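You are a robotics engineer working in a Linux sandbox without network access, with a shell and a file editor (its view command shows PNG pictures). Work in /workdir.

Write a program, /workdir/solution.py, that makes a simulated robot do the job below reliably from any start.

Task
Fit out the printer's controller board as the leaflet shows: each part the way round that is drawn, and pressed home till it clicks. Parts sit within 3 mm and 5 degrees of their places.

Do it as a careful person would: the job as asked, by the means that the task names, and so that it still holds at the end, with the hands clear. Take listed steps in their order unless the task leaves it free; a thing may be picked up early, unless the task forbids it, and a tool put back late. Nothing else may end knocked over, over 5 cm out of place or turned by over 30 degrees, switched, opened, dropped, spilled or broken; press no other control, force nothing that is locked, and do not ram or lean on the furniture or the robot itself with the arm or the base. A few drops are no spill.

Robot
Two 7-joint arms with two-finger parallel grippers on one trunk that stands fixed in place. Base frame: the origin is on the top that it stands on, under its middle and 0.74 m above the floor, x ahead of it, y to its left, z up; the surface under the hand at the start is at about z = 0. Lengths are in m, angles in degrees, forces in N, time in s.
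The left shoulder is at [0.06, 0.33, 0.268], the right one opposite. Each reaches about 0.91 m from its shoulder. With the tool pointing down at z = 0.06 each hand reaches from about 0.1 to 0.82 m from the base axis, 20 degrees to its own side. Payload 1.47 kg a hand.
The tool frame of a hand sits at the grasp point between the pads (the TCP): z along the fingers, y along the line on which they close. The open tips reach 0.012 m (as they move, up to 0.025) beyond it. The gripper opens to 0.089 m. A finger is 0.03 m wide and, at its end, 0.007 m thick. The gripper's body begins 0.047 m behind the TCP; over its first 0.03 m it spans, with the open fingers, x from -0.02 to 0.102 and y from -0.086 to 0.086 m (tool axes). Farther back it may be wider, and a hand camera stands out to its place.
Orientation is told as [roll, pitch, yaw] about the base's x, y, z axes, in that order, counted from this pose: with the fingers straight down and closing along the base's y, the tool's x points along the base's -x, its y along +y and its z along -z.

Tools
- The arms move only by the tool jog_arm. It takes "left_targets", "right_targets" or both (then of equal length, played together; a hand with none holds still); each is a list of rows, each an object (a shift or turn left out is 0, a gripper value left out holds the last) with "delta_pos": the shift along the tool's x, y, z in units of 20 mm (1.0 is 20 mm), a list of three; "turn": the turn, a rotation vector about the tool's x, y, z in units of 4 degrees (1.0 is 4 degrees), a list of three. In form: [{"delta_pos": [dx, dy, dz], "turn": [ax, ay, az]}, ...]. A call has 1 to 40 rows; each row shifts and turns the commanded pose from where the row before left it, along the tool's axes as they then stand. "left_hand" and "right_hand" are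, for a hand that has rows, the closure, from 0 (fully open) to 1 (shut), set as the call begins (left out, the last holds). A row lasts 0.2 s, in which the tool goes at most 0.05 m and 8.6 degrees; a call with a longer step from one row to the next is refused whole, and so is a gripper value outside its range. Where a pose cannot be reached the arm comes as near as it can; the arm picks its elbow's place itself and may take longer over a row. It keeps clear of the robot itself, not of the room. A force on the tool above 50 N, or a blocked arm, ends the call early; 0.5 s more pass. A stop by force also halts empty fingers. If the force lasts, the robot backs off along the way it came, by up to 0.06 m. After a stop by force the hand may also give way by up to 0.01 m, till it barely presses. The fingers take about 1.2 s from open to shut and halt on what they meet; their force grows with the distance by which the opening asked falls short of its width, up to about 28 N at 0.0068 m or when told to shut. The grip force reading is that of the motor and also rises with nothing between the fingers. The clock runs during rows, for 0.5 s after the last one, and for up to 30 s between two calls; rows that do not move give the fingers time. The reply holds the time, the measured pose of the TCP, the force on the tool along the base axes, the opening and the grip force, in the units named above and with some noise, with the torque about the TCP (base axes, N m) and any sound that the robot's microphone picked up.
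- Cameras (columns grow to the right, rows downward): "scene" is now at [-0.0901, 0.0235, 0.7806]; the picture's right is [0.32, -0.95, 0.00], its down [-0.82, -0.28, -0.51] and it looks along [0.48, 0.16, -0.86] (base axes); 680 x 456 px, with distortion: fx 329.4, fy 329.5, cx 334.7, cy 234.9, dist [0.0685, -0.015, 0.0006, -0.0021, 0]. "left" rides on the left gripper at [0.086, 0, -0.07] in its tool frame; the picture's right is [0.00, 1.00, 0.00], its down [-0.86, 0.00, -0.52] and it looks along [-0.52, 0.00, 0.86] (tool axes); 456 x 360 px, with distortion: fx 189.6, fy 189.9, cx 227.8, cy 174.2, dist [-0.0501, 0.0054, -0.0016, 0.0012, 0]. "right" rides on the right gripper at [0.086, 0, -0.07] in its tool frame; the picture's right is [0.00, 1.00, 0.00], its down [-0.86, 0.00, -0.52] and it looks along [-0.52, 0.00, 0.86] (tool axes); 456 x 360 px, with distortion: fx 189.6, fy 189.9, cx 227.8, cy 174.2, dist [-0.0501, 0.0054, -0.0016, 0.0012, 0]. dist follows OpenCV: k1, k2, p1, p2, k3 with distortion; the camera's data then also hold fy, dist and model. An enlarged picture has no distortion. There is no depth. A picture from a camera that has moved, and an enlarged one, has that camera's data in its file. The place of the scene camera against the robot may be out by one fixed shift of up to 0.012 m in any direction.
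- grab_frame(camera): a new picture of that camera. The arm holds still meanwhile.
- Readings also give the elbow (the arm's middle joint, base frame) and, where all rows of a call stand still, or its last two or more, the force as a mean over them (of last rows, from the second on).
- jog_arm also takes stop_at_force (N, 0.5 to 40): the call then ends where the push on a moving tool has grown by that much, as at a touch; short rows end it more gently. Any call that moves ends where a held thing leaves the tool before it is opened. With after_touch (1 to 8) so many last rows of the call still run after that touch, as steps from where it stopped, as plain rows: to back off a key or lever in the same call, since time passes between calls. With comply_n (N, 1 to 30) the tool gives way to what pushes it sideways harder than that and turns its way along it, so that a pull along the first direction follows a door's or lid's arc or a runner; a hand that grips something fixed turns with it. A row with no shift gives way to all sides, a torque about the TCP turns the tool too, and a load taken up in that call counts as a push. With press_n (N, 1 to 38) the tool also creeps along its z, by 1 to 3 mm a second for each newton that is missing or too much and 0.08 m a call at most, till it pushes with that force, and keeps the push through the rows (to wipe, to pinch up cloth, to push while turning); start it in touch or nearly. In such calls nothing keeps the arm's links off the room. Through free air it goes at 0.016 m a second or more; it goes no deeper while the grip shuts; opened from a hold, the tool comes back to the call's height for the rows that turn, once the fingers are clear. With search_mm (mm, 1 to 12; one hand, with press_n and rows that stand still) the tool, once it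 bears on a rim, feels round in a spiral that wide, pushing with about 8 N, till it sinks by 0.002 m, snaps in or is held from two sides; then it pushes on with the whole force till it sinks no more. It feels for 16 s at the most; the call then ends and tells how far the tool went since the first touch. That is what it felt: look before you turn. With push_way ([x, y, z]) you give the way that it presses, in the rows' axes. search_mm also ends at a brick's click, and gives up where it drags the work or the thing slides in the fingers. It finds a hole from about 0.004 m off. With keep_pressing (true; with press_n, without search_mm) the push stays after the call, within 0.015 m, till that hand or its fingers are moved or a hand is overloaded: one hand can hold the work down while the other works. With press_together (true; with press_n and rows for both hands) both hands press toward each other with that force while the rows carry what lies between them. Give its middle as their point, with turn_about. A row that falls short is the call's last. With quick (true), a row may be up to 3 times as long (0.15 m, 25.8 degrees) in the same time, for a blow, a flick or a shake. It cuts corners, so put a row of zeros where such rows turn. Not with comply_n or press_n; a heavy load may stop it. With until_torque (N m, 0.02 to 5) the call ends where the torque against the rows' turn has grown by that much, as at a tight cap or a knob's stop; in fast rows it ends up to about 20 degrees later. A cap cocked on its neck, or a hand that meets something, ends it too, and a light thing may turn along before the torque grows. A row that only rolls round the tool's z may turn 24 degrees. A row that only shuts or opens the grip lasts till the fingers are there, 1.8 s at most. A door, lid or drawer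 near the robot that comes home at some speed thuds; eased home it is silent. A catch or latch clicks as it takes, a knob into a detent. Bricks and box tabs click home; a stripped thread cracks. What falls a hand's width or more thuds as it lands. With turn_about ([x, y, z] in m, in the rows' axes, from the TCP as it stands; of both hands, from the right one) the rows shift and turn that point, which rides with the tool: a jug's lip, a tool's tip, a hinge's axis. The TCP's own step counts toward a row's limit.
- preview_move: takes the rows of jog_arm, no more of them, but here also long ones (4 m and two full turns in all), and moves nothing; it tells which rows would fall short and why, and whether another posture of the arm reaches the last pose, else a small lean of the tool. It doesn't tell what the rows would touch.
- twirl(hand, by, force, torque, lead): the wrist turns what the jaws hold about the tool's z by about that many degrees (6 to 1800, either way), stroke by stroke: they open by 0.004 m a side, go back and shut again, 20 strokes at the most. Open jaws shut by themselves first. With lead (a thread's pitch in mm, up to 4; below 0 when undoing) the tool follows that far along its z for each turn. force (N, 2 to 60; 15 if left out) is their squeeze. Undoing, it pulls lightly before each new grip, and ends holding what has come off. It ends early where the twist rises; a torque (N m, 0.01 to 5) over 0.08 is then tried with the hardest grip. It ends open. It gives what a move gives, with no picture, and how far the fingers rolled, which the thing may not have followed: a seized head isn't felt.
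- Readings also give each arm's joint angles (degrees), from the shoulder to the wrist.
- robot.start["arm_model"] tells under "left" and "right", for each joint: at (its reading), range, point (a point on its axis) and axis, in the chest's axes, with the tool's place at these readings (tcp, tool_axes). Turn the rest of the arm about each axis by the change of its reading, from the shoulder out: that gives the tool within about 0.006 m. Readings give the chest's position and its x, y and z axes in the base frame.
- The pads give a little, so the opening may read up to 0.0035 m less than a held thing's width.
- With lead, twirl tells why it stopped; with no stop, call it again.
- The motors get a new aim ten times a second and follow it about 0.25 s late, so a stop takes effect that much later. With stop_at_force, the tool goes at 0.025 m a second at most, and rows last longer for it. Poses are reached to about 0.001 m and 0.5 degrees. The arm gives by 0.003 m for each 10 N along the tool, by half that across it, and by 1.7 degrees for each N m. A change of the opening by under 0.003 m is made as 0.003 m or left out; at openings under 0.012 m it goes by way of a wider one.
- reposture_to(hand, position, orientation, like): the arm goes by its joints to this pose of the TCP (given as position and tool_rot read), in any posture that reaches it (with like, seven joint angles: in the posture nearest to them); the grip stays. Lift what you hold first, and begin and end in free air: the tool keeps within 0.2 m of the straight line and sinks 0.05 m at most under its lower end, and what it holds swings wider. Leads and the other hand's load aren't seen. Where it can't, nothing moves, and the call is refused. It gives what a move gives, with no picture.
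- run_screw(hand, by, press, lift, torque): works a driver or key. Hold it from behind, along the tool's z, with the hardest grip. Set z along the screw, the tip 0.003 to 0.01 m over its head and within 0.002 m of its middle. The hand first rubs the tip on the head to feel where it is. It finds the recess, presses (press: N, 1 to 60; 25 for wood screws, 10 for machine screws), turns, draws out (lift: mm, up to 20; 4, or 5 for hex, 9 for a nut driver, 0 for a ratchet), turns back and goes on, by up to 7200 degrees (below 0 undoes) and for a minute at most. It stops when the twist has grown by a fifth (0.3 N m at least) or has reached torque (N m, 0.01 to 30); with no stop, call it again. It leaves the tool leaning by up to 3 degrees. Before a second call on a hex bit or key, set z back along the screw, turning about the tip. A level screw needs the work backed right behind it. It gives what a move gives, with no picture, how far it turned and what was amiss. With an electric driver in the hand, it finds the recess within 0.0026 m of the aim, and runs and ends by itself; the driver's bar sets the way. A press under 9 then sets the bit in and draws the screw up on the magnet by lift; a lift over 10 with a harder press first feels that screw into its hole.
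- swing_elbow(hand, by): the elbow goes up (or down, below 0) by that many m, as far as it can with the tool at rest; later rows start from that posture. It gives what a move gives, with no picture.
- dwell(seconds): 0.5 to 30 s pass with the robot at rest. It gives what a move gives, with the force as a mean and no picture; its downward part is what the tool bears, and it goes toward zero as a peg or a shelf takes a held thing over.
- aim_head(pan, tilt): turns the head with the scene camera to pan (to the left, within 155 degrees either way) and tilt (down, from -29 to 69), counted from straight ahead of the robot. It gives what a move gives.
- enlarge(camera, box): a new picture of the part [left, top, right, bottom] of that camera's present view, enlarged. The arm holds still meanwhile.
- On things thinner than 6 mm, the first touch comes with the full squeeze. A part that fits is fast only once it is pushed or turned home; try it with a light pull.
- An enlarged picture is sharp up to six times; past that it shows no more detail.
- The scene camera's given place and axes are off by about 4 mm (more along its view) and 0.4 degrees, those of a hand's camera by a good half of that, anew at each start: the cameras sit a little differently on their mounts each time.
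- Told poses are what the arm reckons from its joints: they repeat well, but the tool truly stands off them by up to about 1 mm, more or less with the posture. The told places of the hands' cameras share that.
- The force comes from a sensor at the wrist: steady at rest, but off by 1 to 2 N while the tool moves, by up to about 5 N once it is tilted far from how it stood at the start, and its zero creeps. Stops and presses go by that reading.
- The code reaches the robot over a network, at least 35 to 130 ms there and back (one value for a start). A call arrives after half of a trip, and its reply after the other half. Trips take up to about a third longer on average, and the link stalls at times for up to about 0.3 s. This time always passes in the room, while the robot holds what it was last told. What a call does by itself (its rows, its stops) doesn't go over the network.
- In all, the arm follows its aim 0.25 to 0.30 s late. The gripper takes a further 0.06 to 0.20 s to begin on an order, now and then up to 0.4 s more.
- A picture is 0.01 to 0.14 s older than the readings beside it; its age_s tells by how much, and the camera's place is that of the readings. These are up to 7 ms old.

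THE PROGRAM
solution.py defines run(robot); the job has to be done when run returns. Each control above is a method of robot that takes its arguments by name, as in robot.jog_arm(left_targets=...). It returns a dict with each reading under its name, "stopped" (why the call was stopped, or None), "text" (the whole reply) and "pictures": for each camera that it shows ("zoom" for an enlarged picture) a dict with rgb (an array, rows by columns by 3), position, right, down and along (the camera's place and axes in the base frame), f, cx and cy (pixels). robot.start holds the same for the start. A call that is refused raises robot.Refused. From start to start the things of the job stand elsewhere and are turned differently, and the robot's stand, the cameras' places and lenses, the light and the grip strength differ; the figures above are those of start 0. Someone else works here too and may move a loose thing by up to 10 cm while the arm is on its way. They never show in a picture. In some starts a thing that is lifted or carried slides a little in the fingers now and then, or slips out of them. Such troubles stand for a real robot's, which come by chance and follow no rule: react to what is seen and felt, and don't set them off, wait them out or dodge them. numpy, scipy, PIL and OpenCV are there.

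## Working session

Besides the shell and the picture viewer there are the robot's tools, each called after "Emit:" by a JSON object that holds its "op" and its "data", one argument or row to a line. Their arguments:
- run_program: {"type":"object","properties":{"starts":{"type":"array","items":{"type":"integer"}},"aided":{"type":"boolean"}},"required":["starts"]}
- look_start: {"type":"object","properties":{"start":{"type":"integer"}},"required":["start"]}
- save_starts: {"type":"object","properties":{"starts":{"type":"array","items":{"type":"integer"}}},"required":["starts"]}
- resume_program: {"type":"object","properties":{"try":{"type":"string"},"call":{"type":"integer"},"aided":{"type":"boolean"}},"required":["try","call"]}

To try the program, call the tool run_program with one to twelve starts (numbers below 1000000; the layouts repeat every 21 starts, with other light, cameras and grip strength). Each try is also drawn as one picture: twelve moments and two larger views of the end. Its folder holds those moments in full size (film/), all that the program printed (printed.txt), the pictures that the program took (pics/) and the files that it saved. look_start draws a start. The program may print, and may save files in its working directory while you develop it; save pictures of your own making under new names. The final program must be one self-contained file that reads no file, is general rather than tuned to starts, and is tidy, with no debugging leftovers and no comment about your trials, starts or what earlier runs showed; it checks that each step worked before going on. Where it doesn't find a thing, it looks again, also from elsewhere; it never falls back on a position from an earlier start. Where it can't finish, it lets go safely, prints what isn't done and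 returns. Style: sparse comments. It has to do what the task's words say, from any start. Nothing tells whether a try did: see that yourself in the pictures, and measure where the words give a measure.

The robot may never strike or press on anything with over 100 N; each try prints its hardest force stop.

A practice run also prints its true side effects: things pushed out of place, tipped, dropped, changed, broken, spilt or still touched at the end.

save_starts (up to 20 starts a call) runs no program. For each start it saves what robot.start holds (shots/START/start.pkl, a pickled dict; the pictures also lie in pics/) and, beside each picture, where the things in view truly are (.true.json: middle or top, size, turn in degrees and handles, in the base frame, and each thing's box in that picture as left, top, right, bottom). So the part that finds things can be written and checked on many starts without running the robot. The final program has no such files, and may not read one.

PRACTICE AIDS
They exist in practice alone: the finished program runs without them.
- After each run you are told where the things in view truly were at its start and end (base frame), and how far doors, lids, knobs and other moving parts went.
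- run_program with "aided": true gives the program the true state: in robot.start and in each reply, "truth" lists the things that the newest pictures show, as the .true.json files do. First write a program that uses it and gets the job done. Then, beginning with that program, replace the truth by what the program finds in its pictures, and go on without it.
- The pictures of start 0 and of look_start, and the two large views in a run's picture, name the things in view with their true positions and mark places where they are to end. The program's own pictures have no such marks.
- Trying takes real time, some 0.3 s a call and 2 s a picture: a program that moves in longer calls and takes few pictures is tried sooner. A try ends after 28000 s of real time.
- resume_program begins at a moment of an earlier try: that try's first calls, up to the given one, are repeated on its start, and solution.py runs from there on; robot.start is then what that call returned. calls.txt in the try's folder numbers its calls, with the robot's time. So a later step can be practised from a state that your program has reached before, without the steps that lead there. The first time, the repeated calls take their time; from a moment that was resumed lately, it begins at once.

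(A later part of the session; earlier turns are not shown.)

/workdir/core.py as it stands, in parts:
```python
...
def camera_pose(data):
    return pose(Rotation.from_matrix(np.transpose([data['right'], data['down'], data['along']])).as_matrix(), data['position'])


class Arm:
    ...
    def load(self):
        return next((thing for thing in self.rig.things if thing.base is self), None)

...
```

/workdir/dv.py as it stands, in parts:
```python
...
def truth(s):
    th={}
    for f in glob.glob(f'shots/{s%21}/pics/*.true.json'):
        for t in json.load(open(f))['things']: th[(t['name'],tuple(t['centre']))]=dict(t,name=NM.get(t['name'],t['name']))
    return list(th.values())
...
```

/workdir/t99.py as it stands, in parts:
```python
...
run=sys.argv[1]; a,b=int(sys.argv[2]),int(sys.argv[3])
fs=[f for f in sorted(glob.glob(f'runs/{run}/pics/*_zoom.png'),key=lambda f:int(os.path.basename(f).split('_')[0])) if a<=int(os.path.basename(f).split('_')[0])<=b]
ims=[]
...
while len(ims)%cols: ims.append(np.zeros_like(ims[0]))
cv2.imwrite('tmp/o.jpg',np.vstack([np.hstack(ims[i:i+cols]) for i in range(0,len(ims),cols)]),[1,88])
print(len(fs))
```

```bash
cd /workdir && OMP_NUM_THREADS=1 python - <<'E'
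from dv import *
for t in truth(3): print(t['name'],t['centre'],t.get('yaw'))
E
cat src/g_rig.py | sed -n 200,360p
```

```text
board [0.34, 0.27, 0.044] -134.0
pillar [0.265, 0.132, 0.018] -176.0
pillar [0.291, 0.092, 0.018] -53.0
relay [0.217, 0.174, 0.008] -15.0
driver [0.592, 0.546, 0.008] 140.0
driver [0.714, 0.428, 0.008] -114.0
wide terminal [0.701, 0.482, 0.007] -28.0
driver [0.482, 0.486, 0.008] -154.0
driver [0.426, 0.182, 0.008] 166.0
fuse [0.255, 0.017, 0.002] 145.0
fuse [0.572, 0.371, 0.002] 80.0
radio [0.191, 0.072, 0.008] -81.0
driver [0.53, 0.314, 0.008] 112.0
narrow terminal [0.228, -0.101, 0.007] 10.0
narrow terminal [0.354, 0.136, 0.007] -88.0
card [0.331, 0.002, 0.02] -143.0
            for stop in [stop for a, b in zip([self.q, *way], way) for stop in legs(self.hand, a, b)]:
                if not self.reposture(stop):
                    refused.append((self.q, stop))
                    if len(refused) > 2:
                        self.edge_on(stop)
                    break
                if np.abs(self.q - stop).max() > 30:
                    break
            if np.abs(self.q - q).max() <= 30 and gap(self.T, forward(self.hand, q)) < 0.015 and angle(self.T, forward(self.hand, q)) < 4:
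                return
        raise Trouble('there is no clear way for the arm')

    def route(self, q, shunned=()):
        balls, space = self.balls(), self.space(other=self.other.q)
        tips = [[x, 0, 0.012, self.width / 2 + 0.016] for x in (-0.006, 0.006)]
        find = functools.partial(space.route, self.q, q, np.vstack([balls[balls[:, 3] > 0.01], tips]), self.rig.rng, shunned)
        low = self.load and find(low=True)
        return low if low or self.load and shunned else find() or find(margin=0.014)

    def travel(self, q):
        """Goes to a posture; the other arm parks first if it is empty and in the way."""
        mate = self.other
        if not mate.load and not mate.parked():
            there = np.vstack([arm_balls(self.hand, q), place(forward(self.hand, q), self.balls())])
            if apart(there, np.vstack([arm_balls(mate.hand, mate.q), place(mate.T, mate.balls())])) < 0.2 or not self.route(q):
                mate.park()
        self.barred.append(q)
        self.wend(q)
        self.barred.pop()

    def parked(self):
        return np.abs(self.q - self.rest)[:6].max() < 15

    def park(self):
        """Goes to rest; the other arm does so first if its hand is beside this one's upper arm."""
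        mate = self.other
        crowded = not self.parked() and apart(place(mate.T, mate.balls()), arm_balls(self.hand, self.q)[:7]) < 0.08
        for arm in (mate, self)[not crowded:]:
            if not arm.parked():
                arm.wend(np.r_[arm.rest[:6], np.clip(arm.q[6], -120, 120)])

    def look(self, point, reach):
        """An enlarged picture of all within reach of a point."""
        lens = self.rig.lenses[self.hand]
        size = np.array(lens['rgb'].shape[1::-1])
        c = apply(inv(self.T @ self.mount), point)
        uv = c[:2] / max(c[2], 0.02)
        half = size * np.clip(reach / max(c[2], 0.02) * lens['f'] / size[1], 1 / 12, 0.49)
        centre = np.clip(uv * (1 + lens['dist'][0] * min(uv @ uv, 2)) * lens['f'] + (lens['cx'], lens['cy']), half, size - half)
        return self.rig.zoom(self.hand, np.r_[centre - half, centre + half])

    def calibrate(self):
        """Finds where the camera sits on the hand, from the edges of the fingers; if need be, against other backgrounds."""
        finds = []
        for turn in (0, 45, -90):
            if turn:
                self.toward(self.T @ pose(rot(2, turn)))
            views = []
            for width in (0.06, 0.02):
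                self.jog(still=5, width=width)
                pic = self.look(apply(self.T, 0.01 * Z), width / 2 + 0.024).of(self)
                views.append((pic, fingers(round(self.width, 4))))
            pic, shape = views[1]
            mid, shifts = apply(self.T, shape.middle), disc_of_shifts(0.007, 0.0007) @ pic.T[:3, :3].T
            for farther in np.arange(-9, 10, 3) * MM:
                T = slide(pic.window(mid, 0.05, 0.5 * MM), shape, shifted(self.T, farther * unit(mid - pic.eye)), shifts)[1]
                for slack in (1.5, 0.7):
                    T, found = fit(views, T, doubt((3, 3, 3), (0.25, 0.25, 0.25)), slack * MM, self.T)
                finds.append((found, inv(T) @ self.T @ self.mount))
            found, mount = max(finds, key=lambda find: find[0])
            note('mount', self.hand, diff(self.mount, mount), np.array([f[0] * 10 for f in finds]), found)  #D
            if found > 0.8:
                break
        # The fingers' rounded edges make them look nearer than they are.
        self.mount = shifted(mount, 1.5 * MM * unit(mount[:3, 3] - 0.02 * Z))


class Rig:
    """The robot, and what is known of the things around it."""

    def __init__(self, robot):
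        self.robot, self.read, self.things = robot, dict(robot.start), []
        self.lenses, self.rng = dict(robot.start['pictures']), np.random.default_rng(0)
        self.arms = [Arm(self, hand) for hand in HANDS]
        self.extent = [*SHOULDER.values(), *(arm.T[:3, 3] for arm in self.arms)]
        self.bare, self.unseen = np.zeros((2, 0, 3))
        self.skews, self.phantoms, self.tried, self.last_seen, self.lead = [], [], [], {}, None
        self.clicks = self.troubles = 0

    def call(self, tool, **args):
        try:
            reply = getattr(self.robot, tool)(**args)
        except self.robot.Refused as refusal:
            raise Refusal(f'{tool} was refused: {refusal}')
        self.read.update(reply)
        trace(self, tool, args, reply)  #D
        self.clicks += any(sound in str(reply.get('heard')) for sound in ('snap', 'click'))
        return reply

    def lose(self, thing, how):
        """Forgets where a thing is, so that it is sought anew; returns the trouble to raise."""
        if thing.proven or thing.misses and thing.kind not in self.last_seen:
            self.last_seen[thing.kind] = thing.middle * (1, 1, 0)
        if not thing.proven:
            self.phantoms.append(thing)
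        self.lead = thing if thing.astray and not thing.base else None
        self.unseen = self.last_seen[thing.kind] + disc_of_shifts(0.12, 0.04) if thing.kind in self.last_seen else self.unseen[:0]
        self.things = [other for other in self.things if thing not in (other, other.base)]
        return Trouble(f'the {thing.kind.name} {how}')

    def count_troubles(self, count):
        """The more has gone wrong with the part in hand, the more the choices are varied."""
        self.troubles = count
        if not count:
            self.tried.clear()
        for arm in self.arms:
            arm.rest = PARK_ASIDE if count % 4 > 1 else PARK
            if count % 4 == 0:
                arm.barred.clear()

    def jitter(self):
        return 0.5 * self.troubles * self.rng.random()

    def all(self, kind):
        return [thing for thing in self.things if thing.kind is kind]

    @property
    def board(self):
        return self.all(BOARD)[0]

    def on_board(self):
        return [thing for thing in self.things if thing.base and thing.base in self.all(BOARD)]

    @property
    def skew(self):
        """By how much the head's camera misplaces things on the table."""
        return np.mean(self.skews, 0) if self.skews else np.zeros(3)

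    @property
    def area(self):
        """Points that span the work area."""
        return self.extent + [thing.middle for thing in self.things if thing.kind is not LEAFLET]

    def zoom(self, camera, box):
        data = self.call('enlarge', camera=camera, box=[int(v) for v in box])['pictures']['zoom']
        T = shifted(camera_pose(data), self.skew)
        blockers = {thing: (thing.shape, thing.T) for thing in self.things if thing.kind is not CARD}
        balls = [np.array(FOOT + MAST[:3]) * MM * (1, 1, 1, 0.7)]
        for arm in self.arms:
            blockers[arm] = fingers(round(arm.width, 4)), arm.T
            hand, links = hand_balls(arm.width), arm_balls(arm.hand, arm.q)
            if arm.hand == camera:
                T, hand, links = arm.T @ arm.mount, hand[len(BODY):], links[:12]
            balls += [column_balls(arm.hand), place(arm.T, hand[hand[:, 3] > 0.01]), links]
        return Picture(np.ascontiguousarray(data['rgb']), data['f'], (data['cx'], data['cy']), T, blockers, np.vstack(balls))

    def overview(self, camera):
        """The view of a camera, enlarged three times; of a hand's camera, only what lies beyond the gripper."""
        size = np.array(self.lenses[camera]['rgb'].shape[1::-1])
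        tiles = grid(range(3), range(3 if camera == 'scene' else 2)) * size * 0.325
        return stitch([self.zoom(camera, np.r_[corner, corner + size * 0.35]) for corner in tiles])
```

```bash
cd /workdir && cat src/i_plan.py
```

```text
# ---------------------------------------------------------------- planning

PAD, PLATE = 0.0145, 0.016
Grip = collections.namedtuple('Grip', 'held width cost')
Reach = collections.namedtuple('Reach', 'arm grip opening q')
Rake = collections.namedtuple('Rake', 'arm path opening on_top q')


def backed(T, by):
    return T @ pose(p=-by * Z)


def lowest(T, width):
    hand = place(T, hand_balls(width))
    return (hand[:, 2] - hand[:, 3]).min()


def effort(arm, q):
    return strain(arm.hand, q) + norm(q - arm.q) / 250


def clasp(shape, R, tip, cost):
    """The grip with the tool's axes R and the middle of its tips near a point, both in the thing's frame; None if poor."""
    pts = (np.vstack([shape.edges[:, :3], shape.faces[:, :3]]) - tip) @ R
    near = pts[(np.abs(pts[:, 0]) < PLATE + MM) & (np.abs(pts[:, 1]) < 0.04) & (pts[:, 2] < 0.3 * MM)]
    pts = near[(np.abs(near[:, 0]) < PAD) & (near[:, 2] < -0.6 * MM)]
    if len(pts) < 8:
        return None
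    lo, hi = pts[:, 1].min(), pts[:, 1].max()
    sides = [pts[np.abs(pts[:, 1] - end) < 0.8 * MM][:, ::2] for end in (lo, hi)]
    patch = (np.min([side.max(0) for side in sides], 0) - np.max([side.min(0) for side in sides], 0)) / MM
    if hi - lo > 0.06 or patch.min() < 0.8 or patch.max() < 3:
        return None
    tool = pose(R, tip + R @ (0, (lo + hi) / 2, -tip_reach(hi - lo)))
    unsure = np.ptp(near[:, 1]) > hi - lo + 2 * MM
    return Grip(inv(tool), hi - lo, cost + 2 - np.prod(np.minimum(patch, 12)) ** 0.5 / 6 + 4 * unsure)


def best_first(grips):
    return sorted(filter(None, grips), key=lambda grip: grip.cost)


@functools.lru_cache
def top_grips(kind):
    """Grips from above, with which a part can be fitted."""
    grips = []
    for top, yaw, aside in itertools.product(kind.tops, range(0, 360, 30 if kind is PILLAR else 90), (0, 0.007, -0.007)):
        R = rot(2, yaw) @ DOWN
        if not (kind is CARD and yaw % 180 or kind is BRIDGE and aside):
            grips.append(clasp(kind.shape, R, top * Z + aside * R[:, 0], abs(aside) * 120))
    return best_first(grips)


def tip_height(thing, at):
    """How low the finger tips may go, and how low they need go, to take a loose thing at that place."""
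    pts = apply(thing.T, thing.shape.edges[:, :3])
    height = pts[norm((pts - at)[:, :2]) < 0.04, 2]
    return max(height.min(), thing.level or 0) + np.clip(0.25 * np.ptp(height) - 0.001, 0.0003, 0.0025), height.max() - 0.02


def around(thing, things):
    return Space('left', [other for other in things if other is not thing], np.zeros((0, 4)), [thing.middle])


def thin(thing):
    return thing.kind is CARD and thing.lies_flat


def pinches(card):
    """Grips for a card that lies flat. The fingers' ends would ride up over it; their corners get a hold on its long edges."""
    grips, width = [], card.shape.hi[0] - card.shape.lo[0]
    for yaw, tilt, along in itertools.product((-90, 90), (-40, -20, 20, 40), (0.007, 0.016, 0.024)):
        R = rot(2, heading(card.T) + yaw) @ DOWN @ rot(1, tilt)
        tool = pose(R, apply(card.T, along * Z) - R @ (-0.013 * np.sign(tilt), 0, tip_reach(width)))
        tool = shifted(tool, (card.level - lowest(tool, width)) * Z)
        grips.append(Grip(inv(tool) @ card.T, width, abs(tilt) / 30 + abs(along - 0.016) * 60))
    return best_first(grips)


def free_grips(thing, others=()):
    """Grips for a thing however it lies, each as deep as the things around it allow."""
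    T, shape, space, grips, lines = thing.T, thing.shape, around(thing, others), [], []
    if thin(thing):
        return [grip for grip in pinches(thing) if fits(space, T @ inv(grip.held), grip.width, 0.006)]
    large = thing.kind.large
    for axis in np.swapaxes(thing.kind.alike[:, :3, :3], 1, 2).reshape(-1, 3) @ T[:3, :3].T:
        lines += [way for way in (axis, -axis) if abs(way[2]) < 0.75 and all(way @ line < 0.99 for line in lines)]
    asides = np.array([0, 20, -20, 42, -42, 70, -70] if large else range(-18, 19, 6)) * MM
    for across, tilt, aside in itertools.product(lines, (0, 15, -15, 30, -30, 45, -45), asides):
        down = unit(across * across[2] - Z)
        R = np.c_[np.cross(across, down), across, down] @ rot(1, tilt)
        tip = thing.middle + aside * (T[:3, 0] if large else np.cross(across, down))
        floor, enough = tip_height(thing, tip)
        tip += down * (max(floor + PLATE * abs(R[2, 0]), enough) - tip[2]) / down[2]
        for short in np.arange(0, 0.022, 0.0015):
            cost = np.degrees(np.arccos(min(-R[2, 2], 1))) / 15 + abs(aside) * 40 + short * 100
            grip = clasp(shape, T[:3, :3].T @ R, apply(inv(T), tip - short * R[:, 2]), cost)
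            if fits(space, T @ inv(grip.held), grip.width, 0.006) if grip else not large:
                grips.append(grip)
                break
    return best_first(grips)


def fits(space, T, width, play):
    """Whether the hand has room at T to close from this play onto this width."""
    return lowest(T, width) > -0.5 * MM and min(space.hand_room(T, w, table=False) for w in (width, width + play)) > 0


def low_grips(thing):
    """Grips for a thing that does not stand upright, which leave its top free for the other hand."""
    T, kind = thing.T, thing.kind
    if kind.large or thin(thing):
        return [grip for grip in free_grips(thing) if beside(grip, top_grips(kind))]
    tip = thing.middle + T[:3, 2] * (kind.waist - PLATE - kind.shape.middle[2])
    tip[2] = max(tip_height(thing, tip))
    tools = T[:3, :3].T @ rot(2, np.degrees(np.arctan2(T[1, 2], T[0, 2])) + np.array([0, 180])) @ DOWN
    return best_first(clasp(kind.shape, R, apply(inv(T), tip), 0) for R in tools if abs(R[2, 0]) > 0.9)


def beside(grip, takes):
    """Those of the grips for the other hand that this grip leaves room for."""
    giving = place(inv(grip.held), np.vstack([hand_balls(grip.width), hand_balls(grip.width + 0.008)]))
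    return [take for take in takes if min(apart(place(backed(inv(take.held), by), hand_balls(take.width + 0.008)), giving)
                                          for by in (0, 0.02, 0.05)) > 0.3 * MM]


def upright(T):
    return T[2, 2] > 0.9


@functools.lru_cache
def stands(kind):
    """The ways in which a part can be laid down, each with whether it can then be taken up for good."""
    rests = [rest @ alike for rest in kind.rests for alike in kind.alike]
    return [(rest, upright(rest) or bool(low_grips(Thing(kind, rest)))) for rest in rests]


def layings(kind, grip, onward=True):
    """The ways (rest, pose when let go) to lay a part down from this grip. It may be let go a little askew or high."""
    ways, most = [], 3 if kind.large else 20 if onward else 60
    for rest in (rest for rest, handy in stands(kind) if handy or not onward):
        down = (rest @ inv(grip.held))[:3, 2]
        lean, mid = np.degrees(np.arccos(np.clip(-down[2], -1, 1))), apply(rest, kind.shape.middle)
        askew = Rotation.from_rotvec(unit(np.cross(Z, down)) * np.clip(lean - 40, 0, most), degrees=True).as_matrix()
        freed = pose(askew, mid) @ shifted(rest, -mid)
        drop = max(-lowest(freed @ inv(grip.held), grip.width + 0.008), 0)
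        if lean < 43 + most and drop < (0.007 if onward else 0.02):
            ways.append((lean + drop / MM + 30 * kind.large * (not upright(rest)), rest, shifted(freed, drop * Z)))
    return [way[1:] for way in sorted(ways, key=lambda way: way[0])]


def approach(space, T, width, rise, table=True, way=None):
    """Poses from T back along the tool's axis, or another way, if the hand is clear at all of them."""
    path = shifted(T, np.linspace(0, rise, 5)[:, None] * (-T[:3, 2] if way is None else way))
    room = space.hand_room(path, width, table)
    return path[::2] if room[0] > 0 and room[1:].min() > 0.001 and room[-1] > 0.008 else None


def reach(arm, thing, grip, T=None):
    """How the arm comes at a thing on the table (or at T, where it will lie) for this grip; None if it can't."""
    space, tool = arm.space(thing), (thing.T if T is None else T) @ inv(grip.held)
    failures = sum(gap(tool, other) < 0.01 and angle(tool, other) < 10 for other in arm.rig.tried)
    if failures > 1 or norm(tool[:3, 3] - SHOULDER[arm.hand]) > 0.98 or T is None and not fits(space, tool, grip.width, 0):
        return None
    for play in (0.012, 0.007, 0.004)[thin(thing):]:
        path = approach(space, tool, grip.width + play + 0.002, 0.105, table=False)
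        if path is not None:
            qs, cost = space.stance(path, arm.q, grip.width), grip.cost + 1 - 80 * play + 3 * failures
            return None if qs is None else Reach(arm, grip._replace(cost=cost), grip.width + play, qs[-1])
    return None


def strokes(rig, thing):
    """Shifts that bring a hemmed-in thing to where it can be gripped, with their costs."""
    board, mid, laid = rig.board, thing.middle, Thing(thing.kind, thing.flattened(0))
    others = [other for other in rig.things if other is not thing]
    space, found = Space('left', others, np.zeros((0, 4)), rig.area), []
    grips = free_grips(Thing(thing.kind, shifted(laid.T, 0.5 * X - mid * (1, 1, 0))))[:12]
    body = apply(thing.T, np.vstack([thing.shape.rough.edges[:, :3], thing.shape.rough.faces[:, :3]]))
    body[:, 2] = np.maximum(body[:, 2], thing.foot[2] + 1.15 * MM)
    slack = 0.4 * MM - min(clearance(others, body).min(), 0)
    for way in rot(2, heading(board.T) + np.arange(0, 360, 15))[:, :, 0]:
        shifts = np.arange(0.008, 0.1, 0.004)[:, None] * way
        beyond = overhang(board, mid + shifts)
        fall = (mid[2] > DECK) * np.select([beyond > 0.008, beyond > -0.012], [2, 9])
        ends = shifted(spun(laid.T, laid.shape, (0, 20, -20))[:, None], shifts + np.outer(DECK * (beyond < 0) + 0.003, Z))
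        handy = np.mean([space.hand_room(ends @ inv(grip.held), grip.width + 0.01, False) > 0.003 for grip in grips], (0, 1))
        blocked = np.maximum.accumulate(ramp(-clearance(others, body + shifts[:, None]).min(1), slack, slack + MM))
        outward = -np.minimum(space.inside(mid + shifts), 0)
        cost = norm(shifts) / 0.03 + 10 * np.exp(-8 * handy) + fall + 10 * blocked + outward / 0.01
        found.append((cost.min() + rig.rng.normal(0, 0.3 + 0.1 * rig.troubles), shifts[cost.argmin()]))
    return sorted(found, key=lambda stroke: stroke[0])


def cast(balls, pts, way):
    """How far sets of balls can go along a way till they touch one of the points."""
    to = pts - balls[..., None, :3]
    along = to @ way
    slack = balls[..., 3:] ** 2 - norm(to) ** 2 + along ** 2
    return np.where(slack > 0, along - np.sqrt(np.abs(slack)), 1).min((-1, -2))


def toes(rig, thing, shift, width, on_top, count=150):
    """Tool poses, with their costs, from which the lowest finger tip can slide a thing by that shift."""
    rng, mid, way = rig.rng, thing.middle, -Z if on_top else unit(shift)
    pts = apply(thing.T, np.vstack([thing.shape.rough.edges[::2, :3], thing.shape.rough.faces[::2, :3]]))
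    floor, top = pts[:, 2].min(), pts[:, 2].max()
    tilts = np.c_[rng.choice((7, 16, 28) if width else (0, 0, 16), count), rng.choice((0, 0, 20, 40), count)]
    tilts *= rng.choice((-1, 1), (count, 2))
    R = rot(2, np.degrees(np.arctan2(shift[1], shift[0])) + rng.choice(range(0, 360, 15 if on_top else 90), count))
    R = R @ DOWN @ rot(0, tilts[:, 0]) @ rot(1, tilts[:, 1])
    tips = hand_balls(width)[hand_balls(width)[:, 3] < 0.01]
    balls = place(pose(R), tips)
    soles = balls[..., :3] - balls[..., 3:] * Z
    weight = np.exp((soles[..., 2:].min(1, keepdims=True) - soles[..., 2:]) / 0.0003)
    aside = np.cross(way, rng.normal(0, 0.25 * thing.shape.radius, (count, 3))) * (1, 1, 0)
    height = top if on_top else floor + 0.0006 + (top - floor - 0.002) * rng.random((count, 1)) ** 2
    T = pose(R, mid * (1, 1, 0) + height * Z + aside - (weight * soles).sum(1) / weight.sum(1) - 0.06 * way)
    ahead = cast(place(T, tips), pts, way)
    T = shifted(T, (ahead[:, None] - 0.003 * (not on_top)) * way)
    path = shifted(T, np.linspace(0, shift, int(norm(shift) / 0.008) + 2)[:, None])
    room = around(thing, rig.things).hand_room(path, width, False).min(0)
    cost = np.abs(tilts).sum(1) / 30 + norm(aside) / 0.004 + 0.5 * bool(width) - np.minimum(room, 0.002) / 0.001
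    cost += 2 * (thing.lies_flat != on_top) + (0 if on_top else (height[:, 0] - floor) / 0.005)
    clear = (room > 0.0004) & (np.abs(ahead - 0.06) < (0.003 if on_top and thing.lies_flat else 0.04))
    return zip(cost[clear], T[clear])


def raking(rig, thing):
    """How a finger tip can slide a hemmed-in thing into the open, pressing on it or pushing from behind; None if it can't."""
    options = [(cost + more, T, shift, width, on_top) for cost, shift in strokes(rig, thing)[:8]
               for width, on_top in itertools.product((0, 0.045, OPEN), (True, False))
               for more, T in sorted(toes(rig, thing, shift, width, on_top), key=lambda toe: toe[0])[:3]]
    for _, T, shift, width, on_top in sorted(options, key=lambda option: option[0])[:40]:
        over = shifted(T, 0.03 * Z)
        path = np.array([backed(over, 0.08), over, T, shifted(T, shift), shifted(over, shift + 0.05 * Z)])
        for arm in rig.arms:
            space = arm.space(thing)
            qs = space.stance(path, arm.q, width) if space.hand_room(path, width, False).min() > 0 else None
            if qs is not None:
                note('raking', _, 'width', width * 1000, 'top', on_top, 'tilt', np.degrees(np.arccos(min(-T[2, 2], 1))), shift * 1000)  #D
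                return Rake(arm, path, width, on_top, qs[0])
    return None


def seatings(arm, kind, seat, grip):
    """Yields the ways (pose of the part, posture over it) in which the arm can bring a part home in this grip."""
    space, square = arm.space(), grip.held[2, 2] < -0.96 and norm(inv(grip.held)[:2, 3]) < 0.015
    for T in arm.rig.board.T @ seat @ kind.alike:
        tool = T @ inv(grip.held)
        path = approach(space, tool, grip.width + 0.003, kind.travel + 0.07, way=Z) if square else None
        qs = None if path is None else space.stance(path, arm.q, grip.width)
        if qs is not None:
            yield T, qs[-1]


def open_spots(rig, spots, cost, *ignored):
    """The best few of these places on the table, by their cost and the room around them, with that room."""
    things = [thing for thing in rig.things if thing not in ignored and thing.base not in rig.arms]
    room = Space('left', things, np.vstack([column_balls(hand) for hand in HANDS]), rig.area).room
    room = np.min([room(np.c_[spots + z * Z, np.zeros(len(spots))][:, None], False) for z in (0.01, 0.1)], 0)
    for leaflet in rig.all(LEAFLET):
        # A part that drops beside the leaflet may roll in behind it, out of reach.
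        flanks = apply(leaflet.T, grid((-0.27, 0.27), [0.2], [0]))
        cost = cost + 1.5 * np.maximum(0.21 - norm((spots[:, None] - flanks)[..., :2]).min(1), 0)
    chosen = []
    for i in np.argsort(cost - np.minimum(room, 0.085) + rig.rng.normal(0, 0.002 + 0.005 * rig.troubles, len(cost))):
        if len(chosen) < 12 and all(norm(spots[i] - p) > 0.05 for p, _ in chosen):
            chosen.append((spots[i], room[i]))
    return chosen


def meeting(giver, thing, grip, takes):
    """Yields where the other arm can take the part over, in one of the given grips: (giver's posture, Reach)."""
    taker, shape, takes = giver.other, thing.shape, beside(grip, takes)
    if not takes:
        return
    spaces = giver.space(thing), taker.space(thing)
    body, inward = hand_balls(0.03)[:len(BODY)], -np.sign(SHOULDER[giver.hand][1])
    spots = grid(np.arange(0.24, 0.6, 0.03), np.arange(-0.18, 0.19, 0.03), [0])
    for spot, room in open_spots(giver.rig, spots, 0.3 * norm(spots - 0.42 * X), thing)[:5]:
        for ahead, roll in itertools.product((-0.2, -0.7, 0.3), (0, 20, -20)):
            aims = unit(np.array([[ahead, inward, -1], [ahead, -inward, -1]])) @ rot(0, roll)
            R = Rotation.align_vectors([*aims, Z], [grip.held[2, :3], -Z, grip.held[0, :3]], (1, 1, 0.01))[0].as_matrix()
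            T = pose(R, spot + ((0.13 if room > 0.04 else 0.18) + 0.12 * thing.kind.large) * Z - R @ shape.middle)
            path = approach(spaces[0], T @ inv(grip.held), grip.width + 0.008, 0.09)
            qs = None if path is None or spaces[0].hand_room(path[0], 0.04) < 0.025 else spaces[0].stance(path, giver.q, grip.width)
            if qs is None:
                continue
            space = taker.space(thing)
            space.balls = np.vstack([space.balls, arm_balls(giver.hand, qs[0]) + (0, 0, 0, 0.01), place(path[0], body)])
            for take in takes[:4]:
                way = approach(space, T @ inv(take.held), take.width + 0.008, 0.07)
                ts = None if way is None or spaces[1].hand_room(way[0], 0.04) < 0.025 else space.stance(way, taker.q, take.width)
                if ts is not None:
                    yield qs[0], Reach(taker, take, take.width + 0.008, ts[-1])


class Plan:
    """The choices for bringing a part of one kind to one seat."""

    def __init__(self, rig, kind, seat):
        self.rig, self.kind, self.seat = rig, kind, seat
        self.takes, self.known = functools.lru_cache(self.takes), {}

    def takes(self, arm):
        """The grips in which this arm can fit the part; their cost includes its strain in doing so."""
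        grips = []
        for grip in top_grips(self.kind):
            strains = [strain(arm.hand, q) for _, q in itertools.islice(seatings(arm, self.kind, self.seat, grip), 2)]
            grips.append(strains and grip._replace(cost=grip.cost + 0.6 * min(strains)))
        return best_first(grips)

    def recall(self, key, work):
        """The result of some work, which is done only once for each key."""
        key = tuple(part.round(3).tobytes() if isinstance(part, np.ndarray) else part for part in key)
            self.known[key] = work()

    def last_pick(self, thing, laid=None):
        """The best pick of the thing, as it lies or will be laid, from which it gets to the seat without being put down."""
        T, arms = thing.T if laid is None else laid, self.rig.arms
        if upright(T):
            return next(self.ranked(thing, [(arm, grip) for arm in arms for grip in self.takes(arm)], laid), None)

        def passes(way):
            return self.recall((way.arm, way.grip.held), lambda: any(meeting(way.arm, thing, way.grip, self.takes(way.arm.other))))

        grips = self.recall((T[2],), lambda: low_grips(Thing(self.kind, T)))
        options = [(arm, grip._replace(cost=grip.cost + self.takes(arm.other)[0].cost))
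                   for grip in grips for arm in arms if self.takes(arm.other)]
        return next(filter(passes, self.ranked(thing, options, laid)), None)

    def ranked(self, thing, options, T=None):
        """Yields the ways to come at the thing for these arms and grips, the better ones first."""
        ways = filter(None, (reach(arm, thing, grip, T) for arm, grip in sorted(options, key=lambda option: option[1].cost)))
        while some := list(itertools.islice(ways, 8)):
            yield from sorted(some, key=lambda way: way.grip.cost + 0.6 * effort(way.arm, way.q) + self.rig.jitter())

    def lay_by(self, arm, thing, grip, onward=True):
        """Where to lay the thing, held in this grip, so that it can go on to the seat: (rest, pose, Reach); or None."""
        spots = self.rig.bare
        far = np.array([norm((spots - SHOULDER[hand])[:, :2]) for hand in HANDS])
        cost = 0.15 * norm(spots - 0.36 * X) + 0.5 * np.maximum(far.max(0) - 0.58, 0.28 - far.min(0)).clip(0)
        spots = [spot for spot, room in open_spots(self.rig, spots, cost, thing) if room > 0.02 + thing.shape.radius]
        for (rest, freed), spot in itertools.product(layings(self.kind, grip, onward)[:2], spots):
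            for turn in flat(spot[0], spot[1], self.rig.rng.permutation(np.arange(0, 360, 45))):
                way = reach(arm, thing, grip, turn @ freed)
                if way and (not onward or self.last_pick(thing, turn @ rest)):
                    return turn @ rest, turn @ freed, way
        return None

    def pick(self, things):
        """Which of the things to take up, and how: for good if that can be done, else to lay it somewhere handier."""
        for thing in things:
            way = self.last_pick(thing) if self.kind.large or not thing.astray else None
            if way:
                return thing, way
        grips = functools.lru_cache(lambda thing: free_grips(thing, self.rig.things))
        for onward, thing in itertools.product((True, False), things):
            options = [(arm, grip) for grip in grips(thing) if layings(self.kind, grip, onward) for arm in self.rig.arms]
            for way in itertools.islice(self.ranked(thing, options), 8):
                if self.lay_by(way.arm, thing, way.grip, onward):
                    return thing, way
        return things[0], None
```

```bash
cd /workdir && cat > t100.py <<'E'
import cv2,numpy as np,sys,glob,os,json
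run=sys.argv[1]; a,b=int(sys.argv[2]),int(sys.argv[3]); P=np.array([float(x) for x in sys.argv[4:7]])
fs=[f for f in sorted(glob.glob(f'runs/{run}/pics/*_zoom.png'),key=lambda f:int(os.path.basename(f).split('_')[0])) if a<=int(os.path.basename(f).split('_')[0])<=b]
ims=[]
for f in fs:
    d=json.load(open(f[:-4]+'.json')); v=P-d['position']; z=v@d['along']
    if z<0.03: continue
    u=np.array([v@d['right'],v@d['down']])/z*d['f']+(d['cx'],d['cy']); im=cv2.imread(f)
    if not (0<u[0]<im.shape[1] and 0<u[1]<im.shape[0]): continue
    k=200/(0.11*d['f']/z); M=np.array([[k,0,100-k*u[0]],[0,k,100-k*u[1]]])
    c=cv2.warpAffine(im,M,(200,200),flags=cv2.INTER_CUBIC)
    cv2.putText(c,os.path.basename(f)[:-9]+' %.2f'%z,(3,14),0,0.45,(0,255,255),1,cv2.LINE_AA); ims.append(c)
cols=8; print(len(ims))
while len(ims)%cols: ims.append(np.zeros_like(ims[0]))
cv2.imwrite('tmp/o.jpg',np.vstack([np.hstack(ims[i:i+cols]) for i in range(0,len(ims),cols)]),[1,88])
E
python t100.py 036_start108 0 1100 0.35 0.16 0.007
```

```text
77
```

View /workdir/tmp/o.jpg

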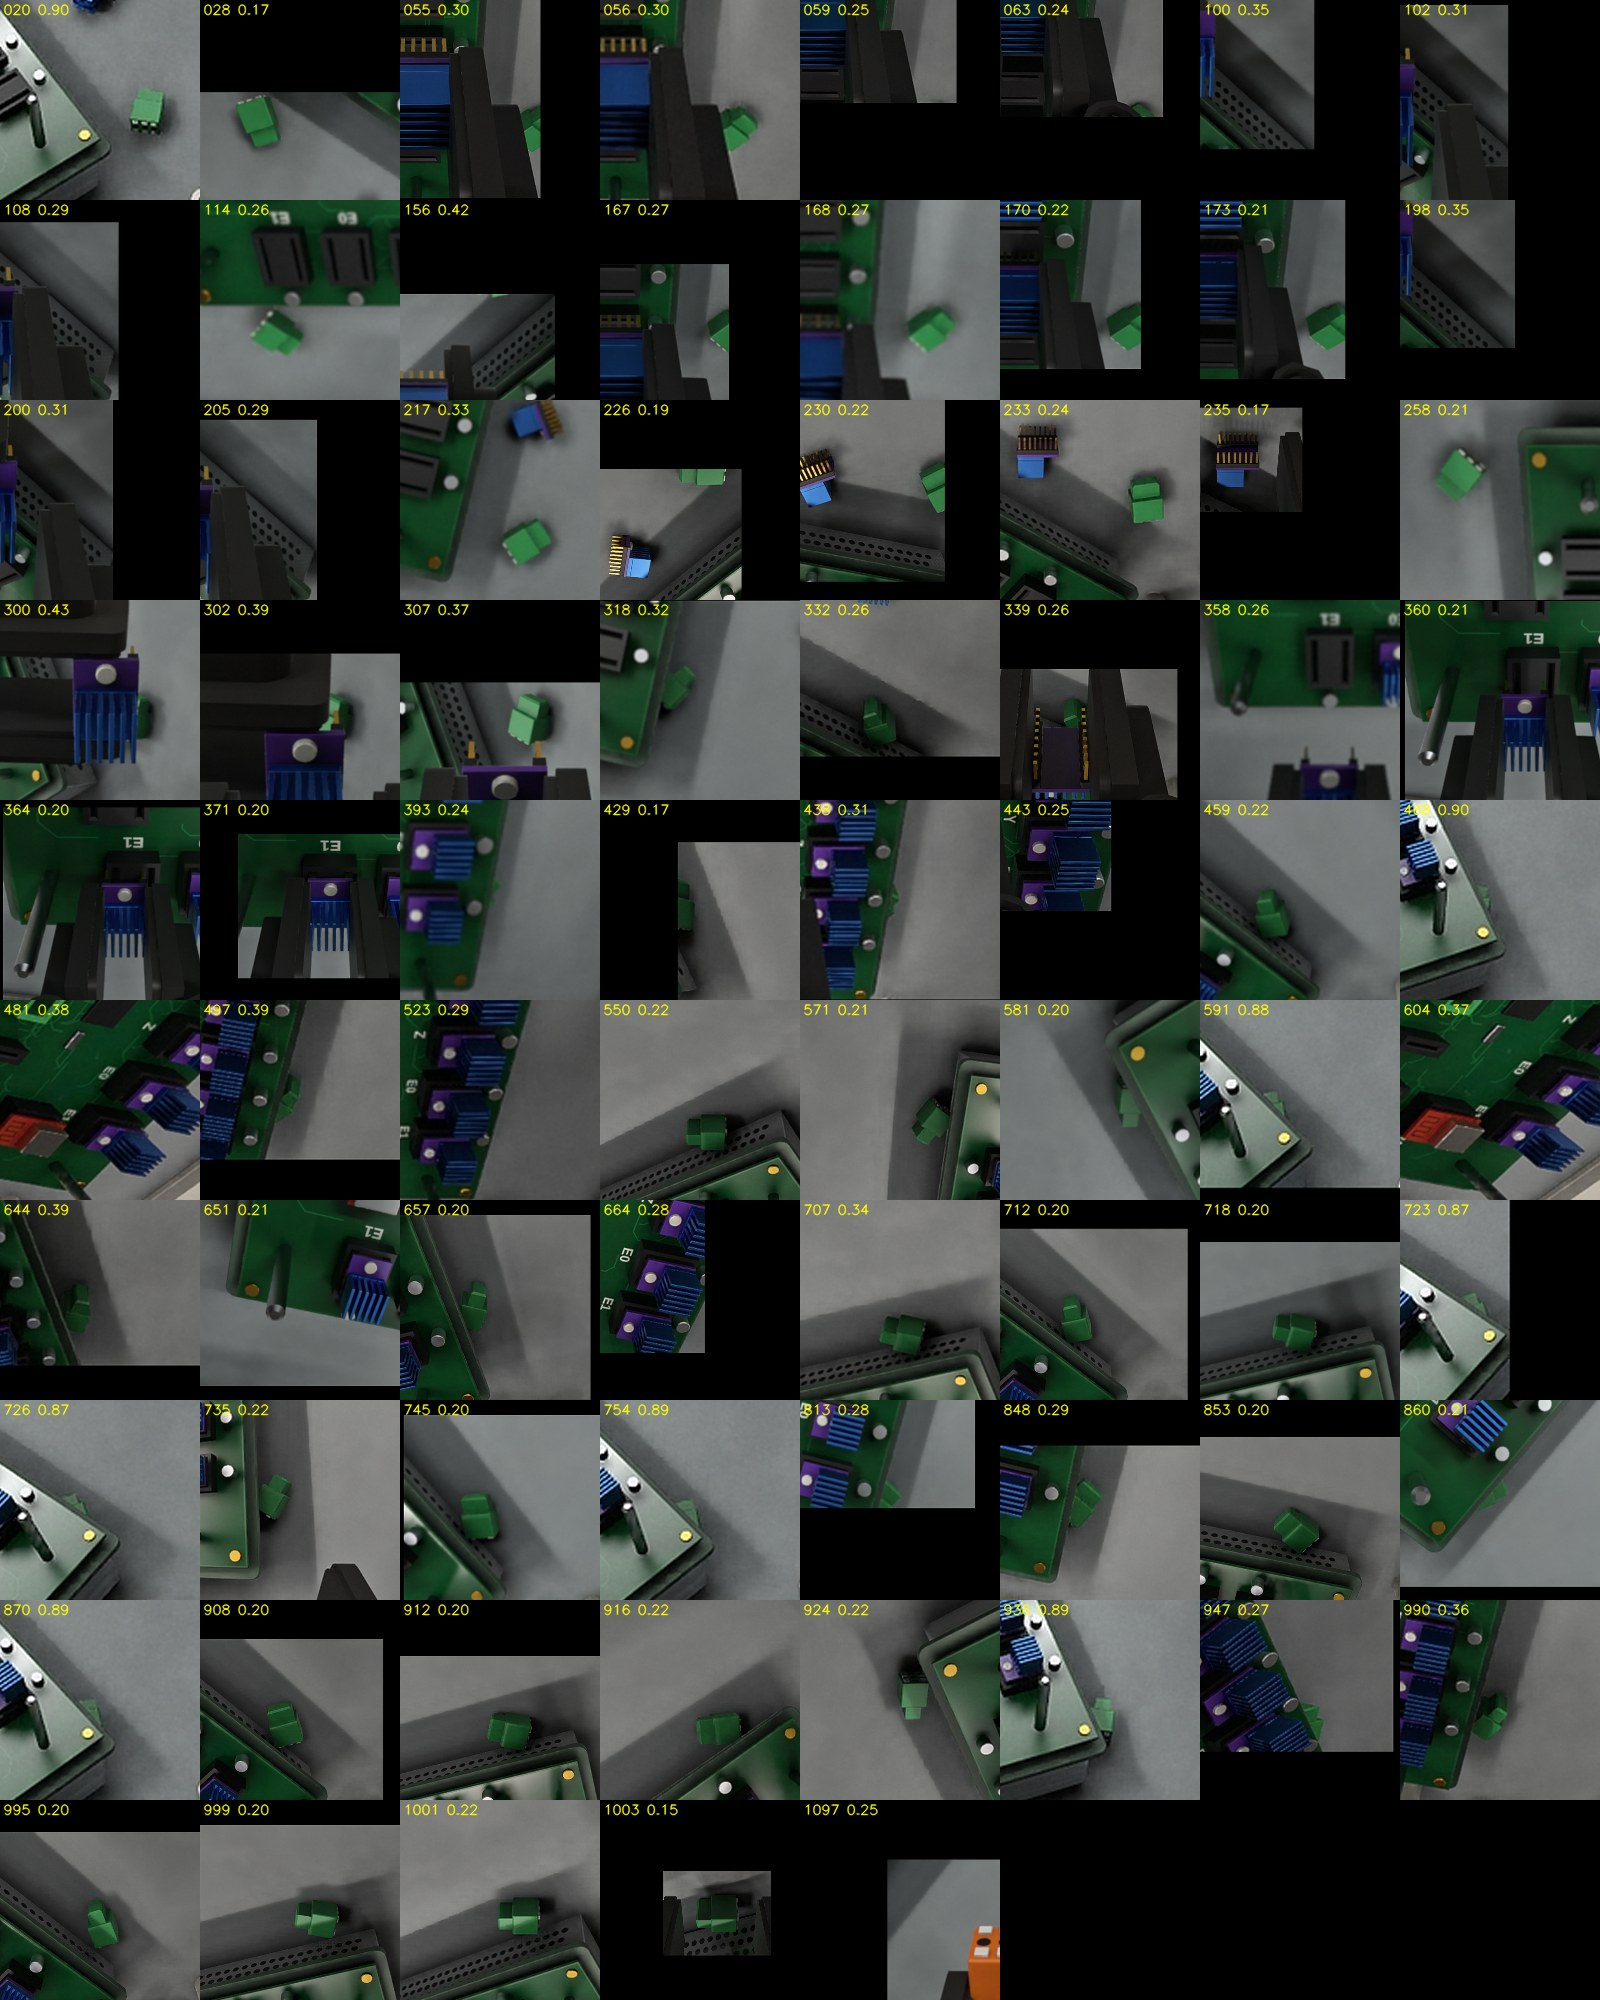

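```bash
cd /workdir && cat devhead.py | head -120; cat x17.py | head -60; cat build.py
```

```text
# ---- dev only
import pickle, time, os
_D = dict(t=0, n=0, calls=0, t0=time.time(), truth=[], k=0, v=1)
def _f(a):
    if isinstance(a, (float, np.floating)): return f'{a:.2f}'
    if isinstance(a, np.ndarray) and a.dtype.kind == 'f': return '[' + ' '.join(f'{x:.1f}' for x in a.ravel()) + ']'
    return str(a)
def note(*a, v=1):
    with open(os.environ.get('LOG', 'log.txt'), 'a') as f: print(('' if v == 1 else '    . ') + f"{_D['t']:.0f}s c{_D['calls']}", *map(_f, a), file=f)
def diff(A, B):
    E = inv(A) @ B
    return np.r_[E[:3, 3] * 1000, Rotation.from_matrix(E[:3, :3]).as_rotvec(degrees=True)]
def trace(rig, tool, args, reply):
    _D['calls'] += 1; _D['t'] = reply.get('t', _D['t']); _D['rig'] = rig
    if reply.get('truth') and reply.get('pictures'): _D['truth'] = reply['truth']
    odd = [k for k in reply if k not in _D.setdefault('keys', set(rig.robot.start) | {'stopped', 'text', 'left_mean force', 'right_mean force', 'stops so far'}) and 'stopped' not in k and 'since' not in k and 'allow' not in k and 'times' not in k]
    if reply.get('stopped') or odd: note('!', tool, str(reply.get('stopped'))[:110], {k: reply[k] for k in odd}, v=2)
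def sketch(pic, items, centre=None, half=None, size=330, text=None):
    if centre is None: centre = apply(items[0][1], items[0][0].middle)
    if half is None: half = items[0][0].radius * 1.25
    c = pic.project(centre); k = size / (2 * half / pic.pixel(centre))
    M = np.array([[k, 0, size / 2 - k * c[0]], [0, k, size / 2 - k * c[1]]])
    im = cv2.warpAffine(np.ascontiguousarray(pic.rgb[..., ::-1]), M, (size, size), flags=cv2.INTER_CUBIC)
    for sh, T in items:
        pts, uv, n, l = pic.outline(sh, T); ok = pic.shows(pts)
        for p in uv[ok] * k + M[:, 2]: cv2.circle(im, tuple(np.round(p * 16).astype(int)), 9, (255, 0, 255), -1, cv2.LINE_AA, 4)
    if text: cv2.putText(im, text, (3, 14), 0, 0.45, (0, 255, 255), 1, cv2.LINE_AA)
    return im
def show(tag, views, centre=None, half=None):
    for pic, shape, T in views:
        _D['n'] += 1
        cv2.imwrite(f"v{_D['n']:03d}_{tag.replace(' ', '_')}.jpg", sketch(pic, [(shape, T)], centre, half, text=f"{_D['n']} c{_D['calls']} {tag}"), [1, 88])
def bare(pic):
    names = {id(v.shape): k for k, v in globals().items() if isinstance(v, Kind)}; names[id(BARE_HOLDER)] = 'BARE_HOLDER'
    return dict(rgb=cv2.imencode('.png', pic.rgb)[1], f=pic.f, centre=pic.centre, T=pic.T, balls=pic.balls,
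                blockers=[(names.get(id(s)) or round(float(s.bounds[3, 0, 1] - 0.00084 * 0) * 2, 4), T) for s, T in pic.blockers.values()])
def keep(tag, pic, **more):
    pickle.dump(dict(bare(pic), **more), open(f"k{_D['calls']:04d}_{tag.replace(' ', '_')}.pkl", 'wb'))
_run = run
def run(robot):
    import traceback
    try: _run(robot)
    except Exception: note('CRASH', traceback.format_exc())
    note('END real', int(time.time() - _D['t0']))
def wrap(deg): return (deg + 180) % 360 - 180


_advance, _dropped = advance, collections.Counter()
def advance(rig, plan):
    arm = next((a for a in rig.arms if a.load), None)
    key = plan.kind, tuple(plan.seat[:3, 3])
    if not arm or _dropped[key] >= 1 + (plan.kind is CARD) or arm.load.astray or plan.kind not in (CARD, FUSE):
        return _advance(rig, plan)
    _dropped[key] += 1
    rig.count_troubles(0)
    rng, thing = rig.rng, arm.load
    for _ in range(200):
        p = apply(rig.board.T, np.r_[plan.seat[:2, 3] * 0.9 + rng.normal(0, 0.015, 2), rng.uniform(0.11, 0.15)])
        lean = rng.normal(0, 12, 3) * (1, 1, 0)
        R = Rotation.from_rotvec(lean, degrees=True).as_matrix() @ rot(2, rng.uniform(0, 360)) @ DOWN
        way = rot(2, rng.uniform(0, 360))[:, 0] * rng.uniform(0, 0.01)
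        path = [pose(R, p - way), pose(R, p + way)]
        space = arm.space()
        qs = space.stance(path, arm.q, 0.03) if space.room(place(np.array(path), arm.balls())).min() > 0.015 else None
        if qs is not None: break
    else:
        return
    arm.travel(qs[0])
    trouble = rig.lose(thing, 'was dropped for the test')
    arm.move(path[1], step=0.015, width=min(arm.width + 0.03, OPEN))
    arm.jog(still=8)
    raise trouble


def run(robot):
    import traceback
    rig = Rig(robot)
    rng = rig.rng = np.random.default_rng(int(abs(robot.start['left_position'][0]) * 1e5) + 1)
    try:
        get_ready(rig)
        for kind, seat in ((CARD, 0), (FUSE, 0), (FUSE, 1)):
            try: fill(rig, kind, kind.seats[seat])
            except Trouble as e:
                note('GIVEUP', e); finish(rig)
        finish(rig)
    except Exception:
        note('CRASH', traceback.format_exc())
    note('END real', int(time.time() - _D['t0']))
import glob,sys,re
src=''.join(open(f).read() for f in sorted(glob.glob('/workdir/src/*.py')))
dev=open('/workdir/devhead.py').read()
open('/workdir/core.py','w').write(src+dev)
if len(sys.argv)>1:
    if sys.argv[1]=='final':
        out=''.join(l for l in src.splitlines(True) if not l.rstrip().endswith('#D'))
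    else:
        out=src+dev+''.join(open(f).read() for f in sys.argv[1:] if f!='dev')
    open('/workdir/solution.py','w').write(out)
```

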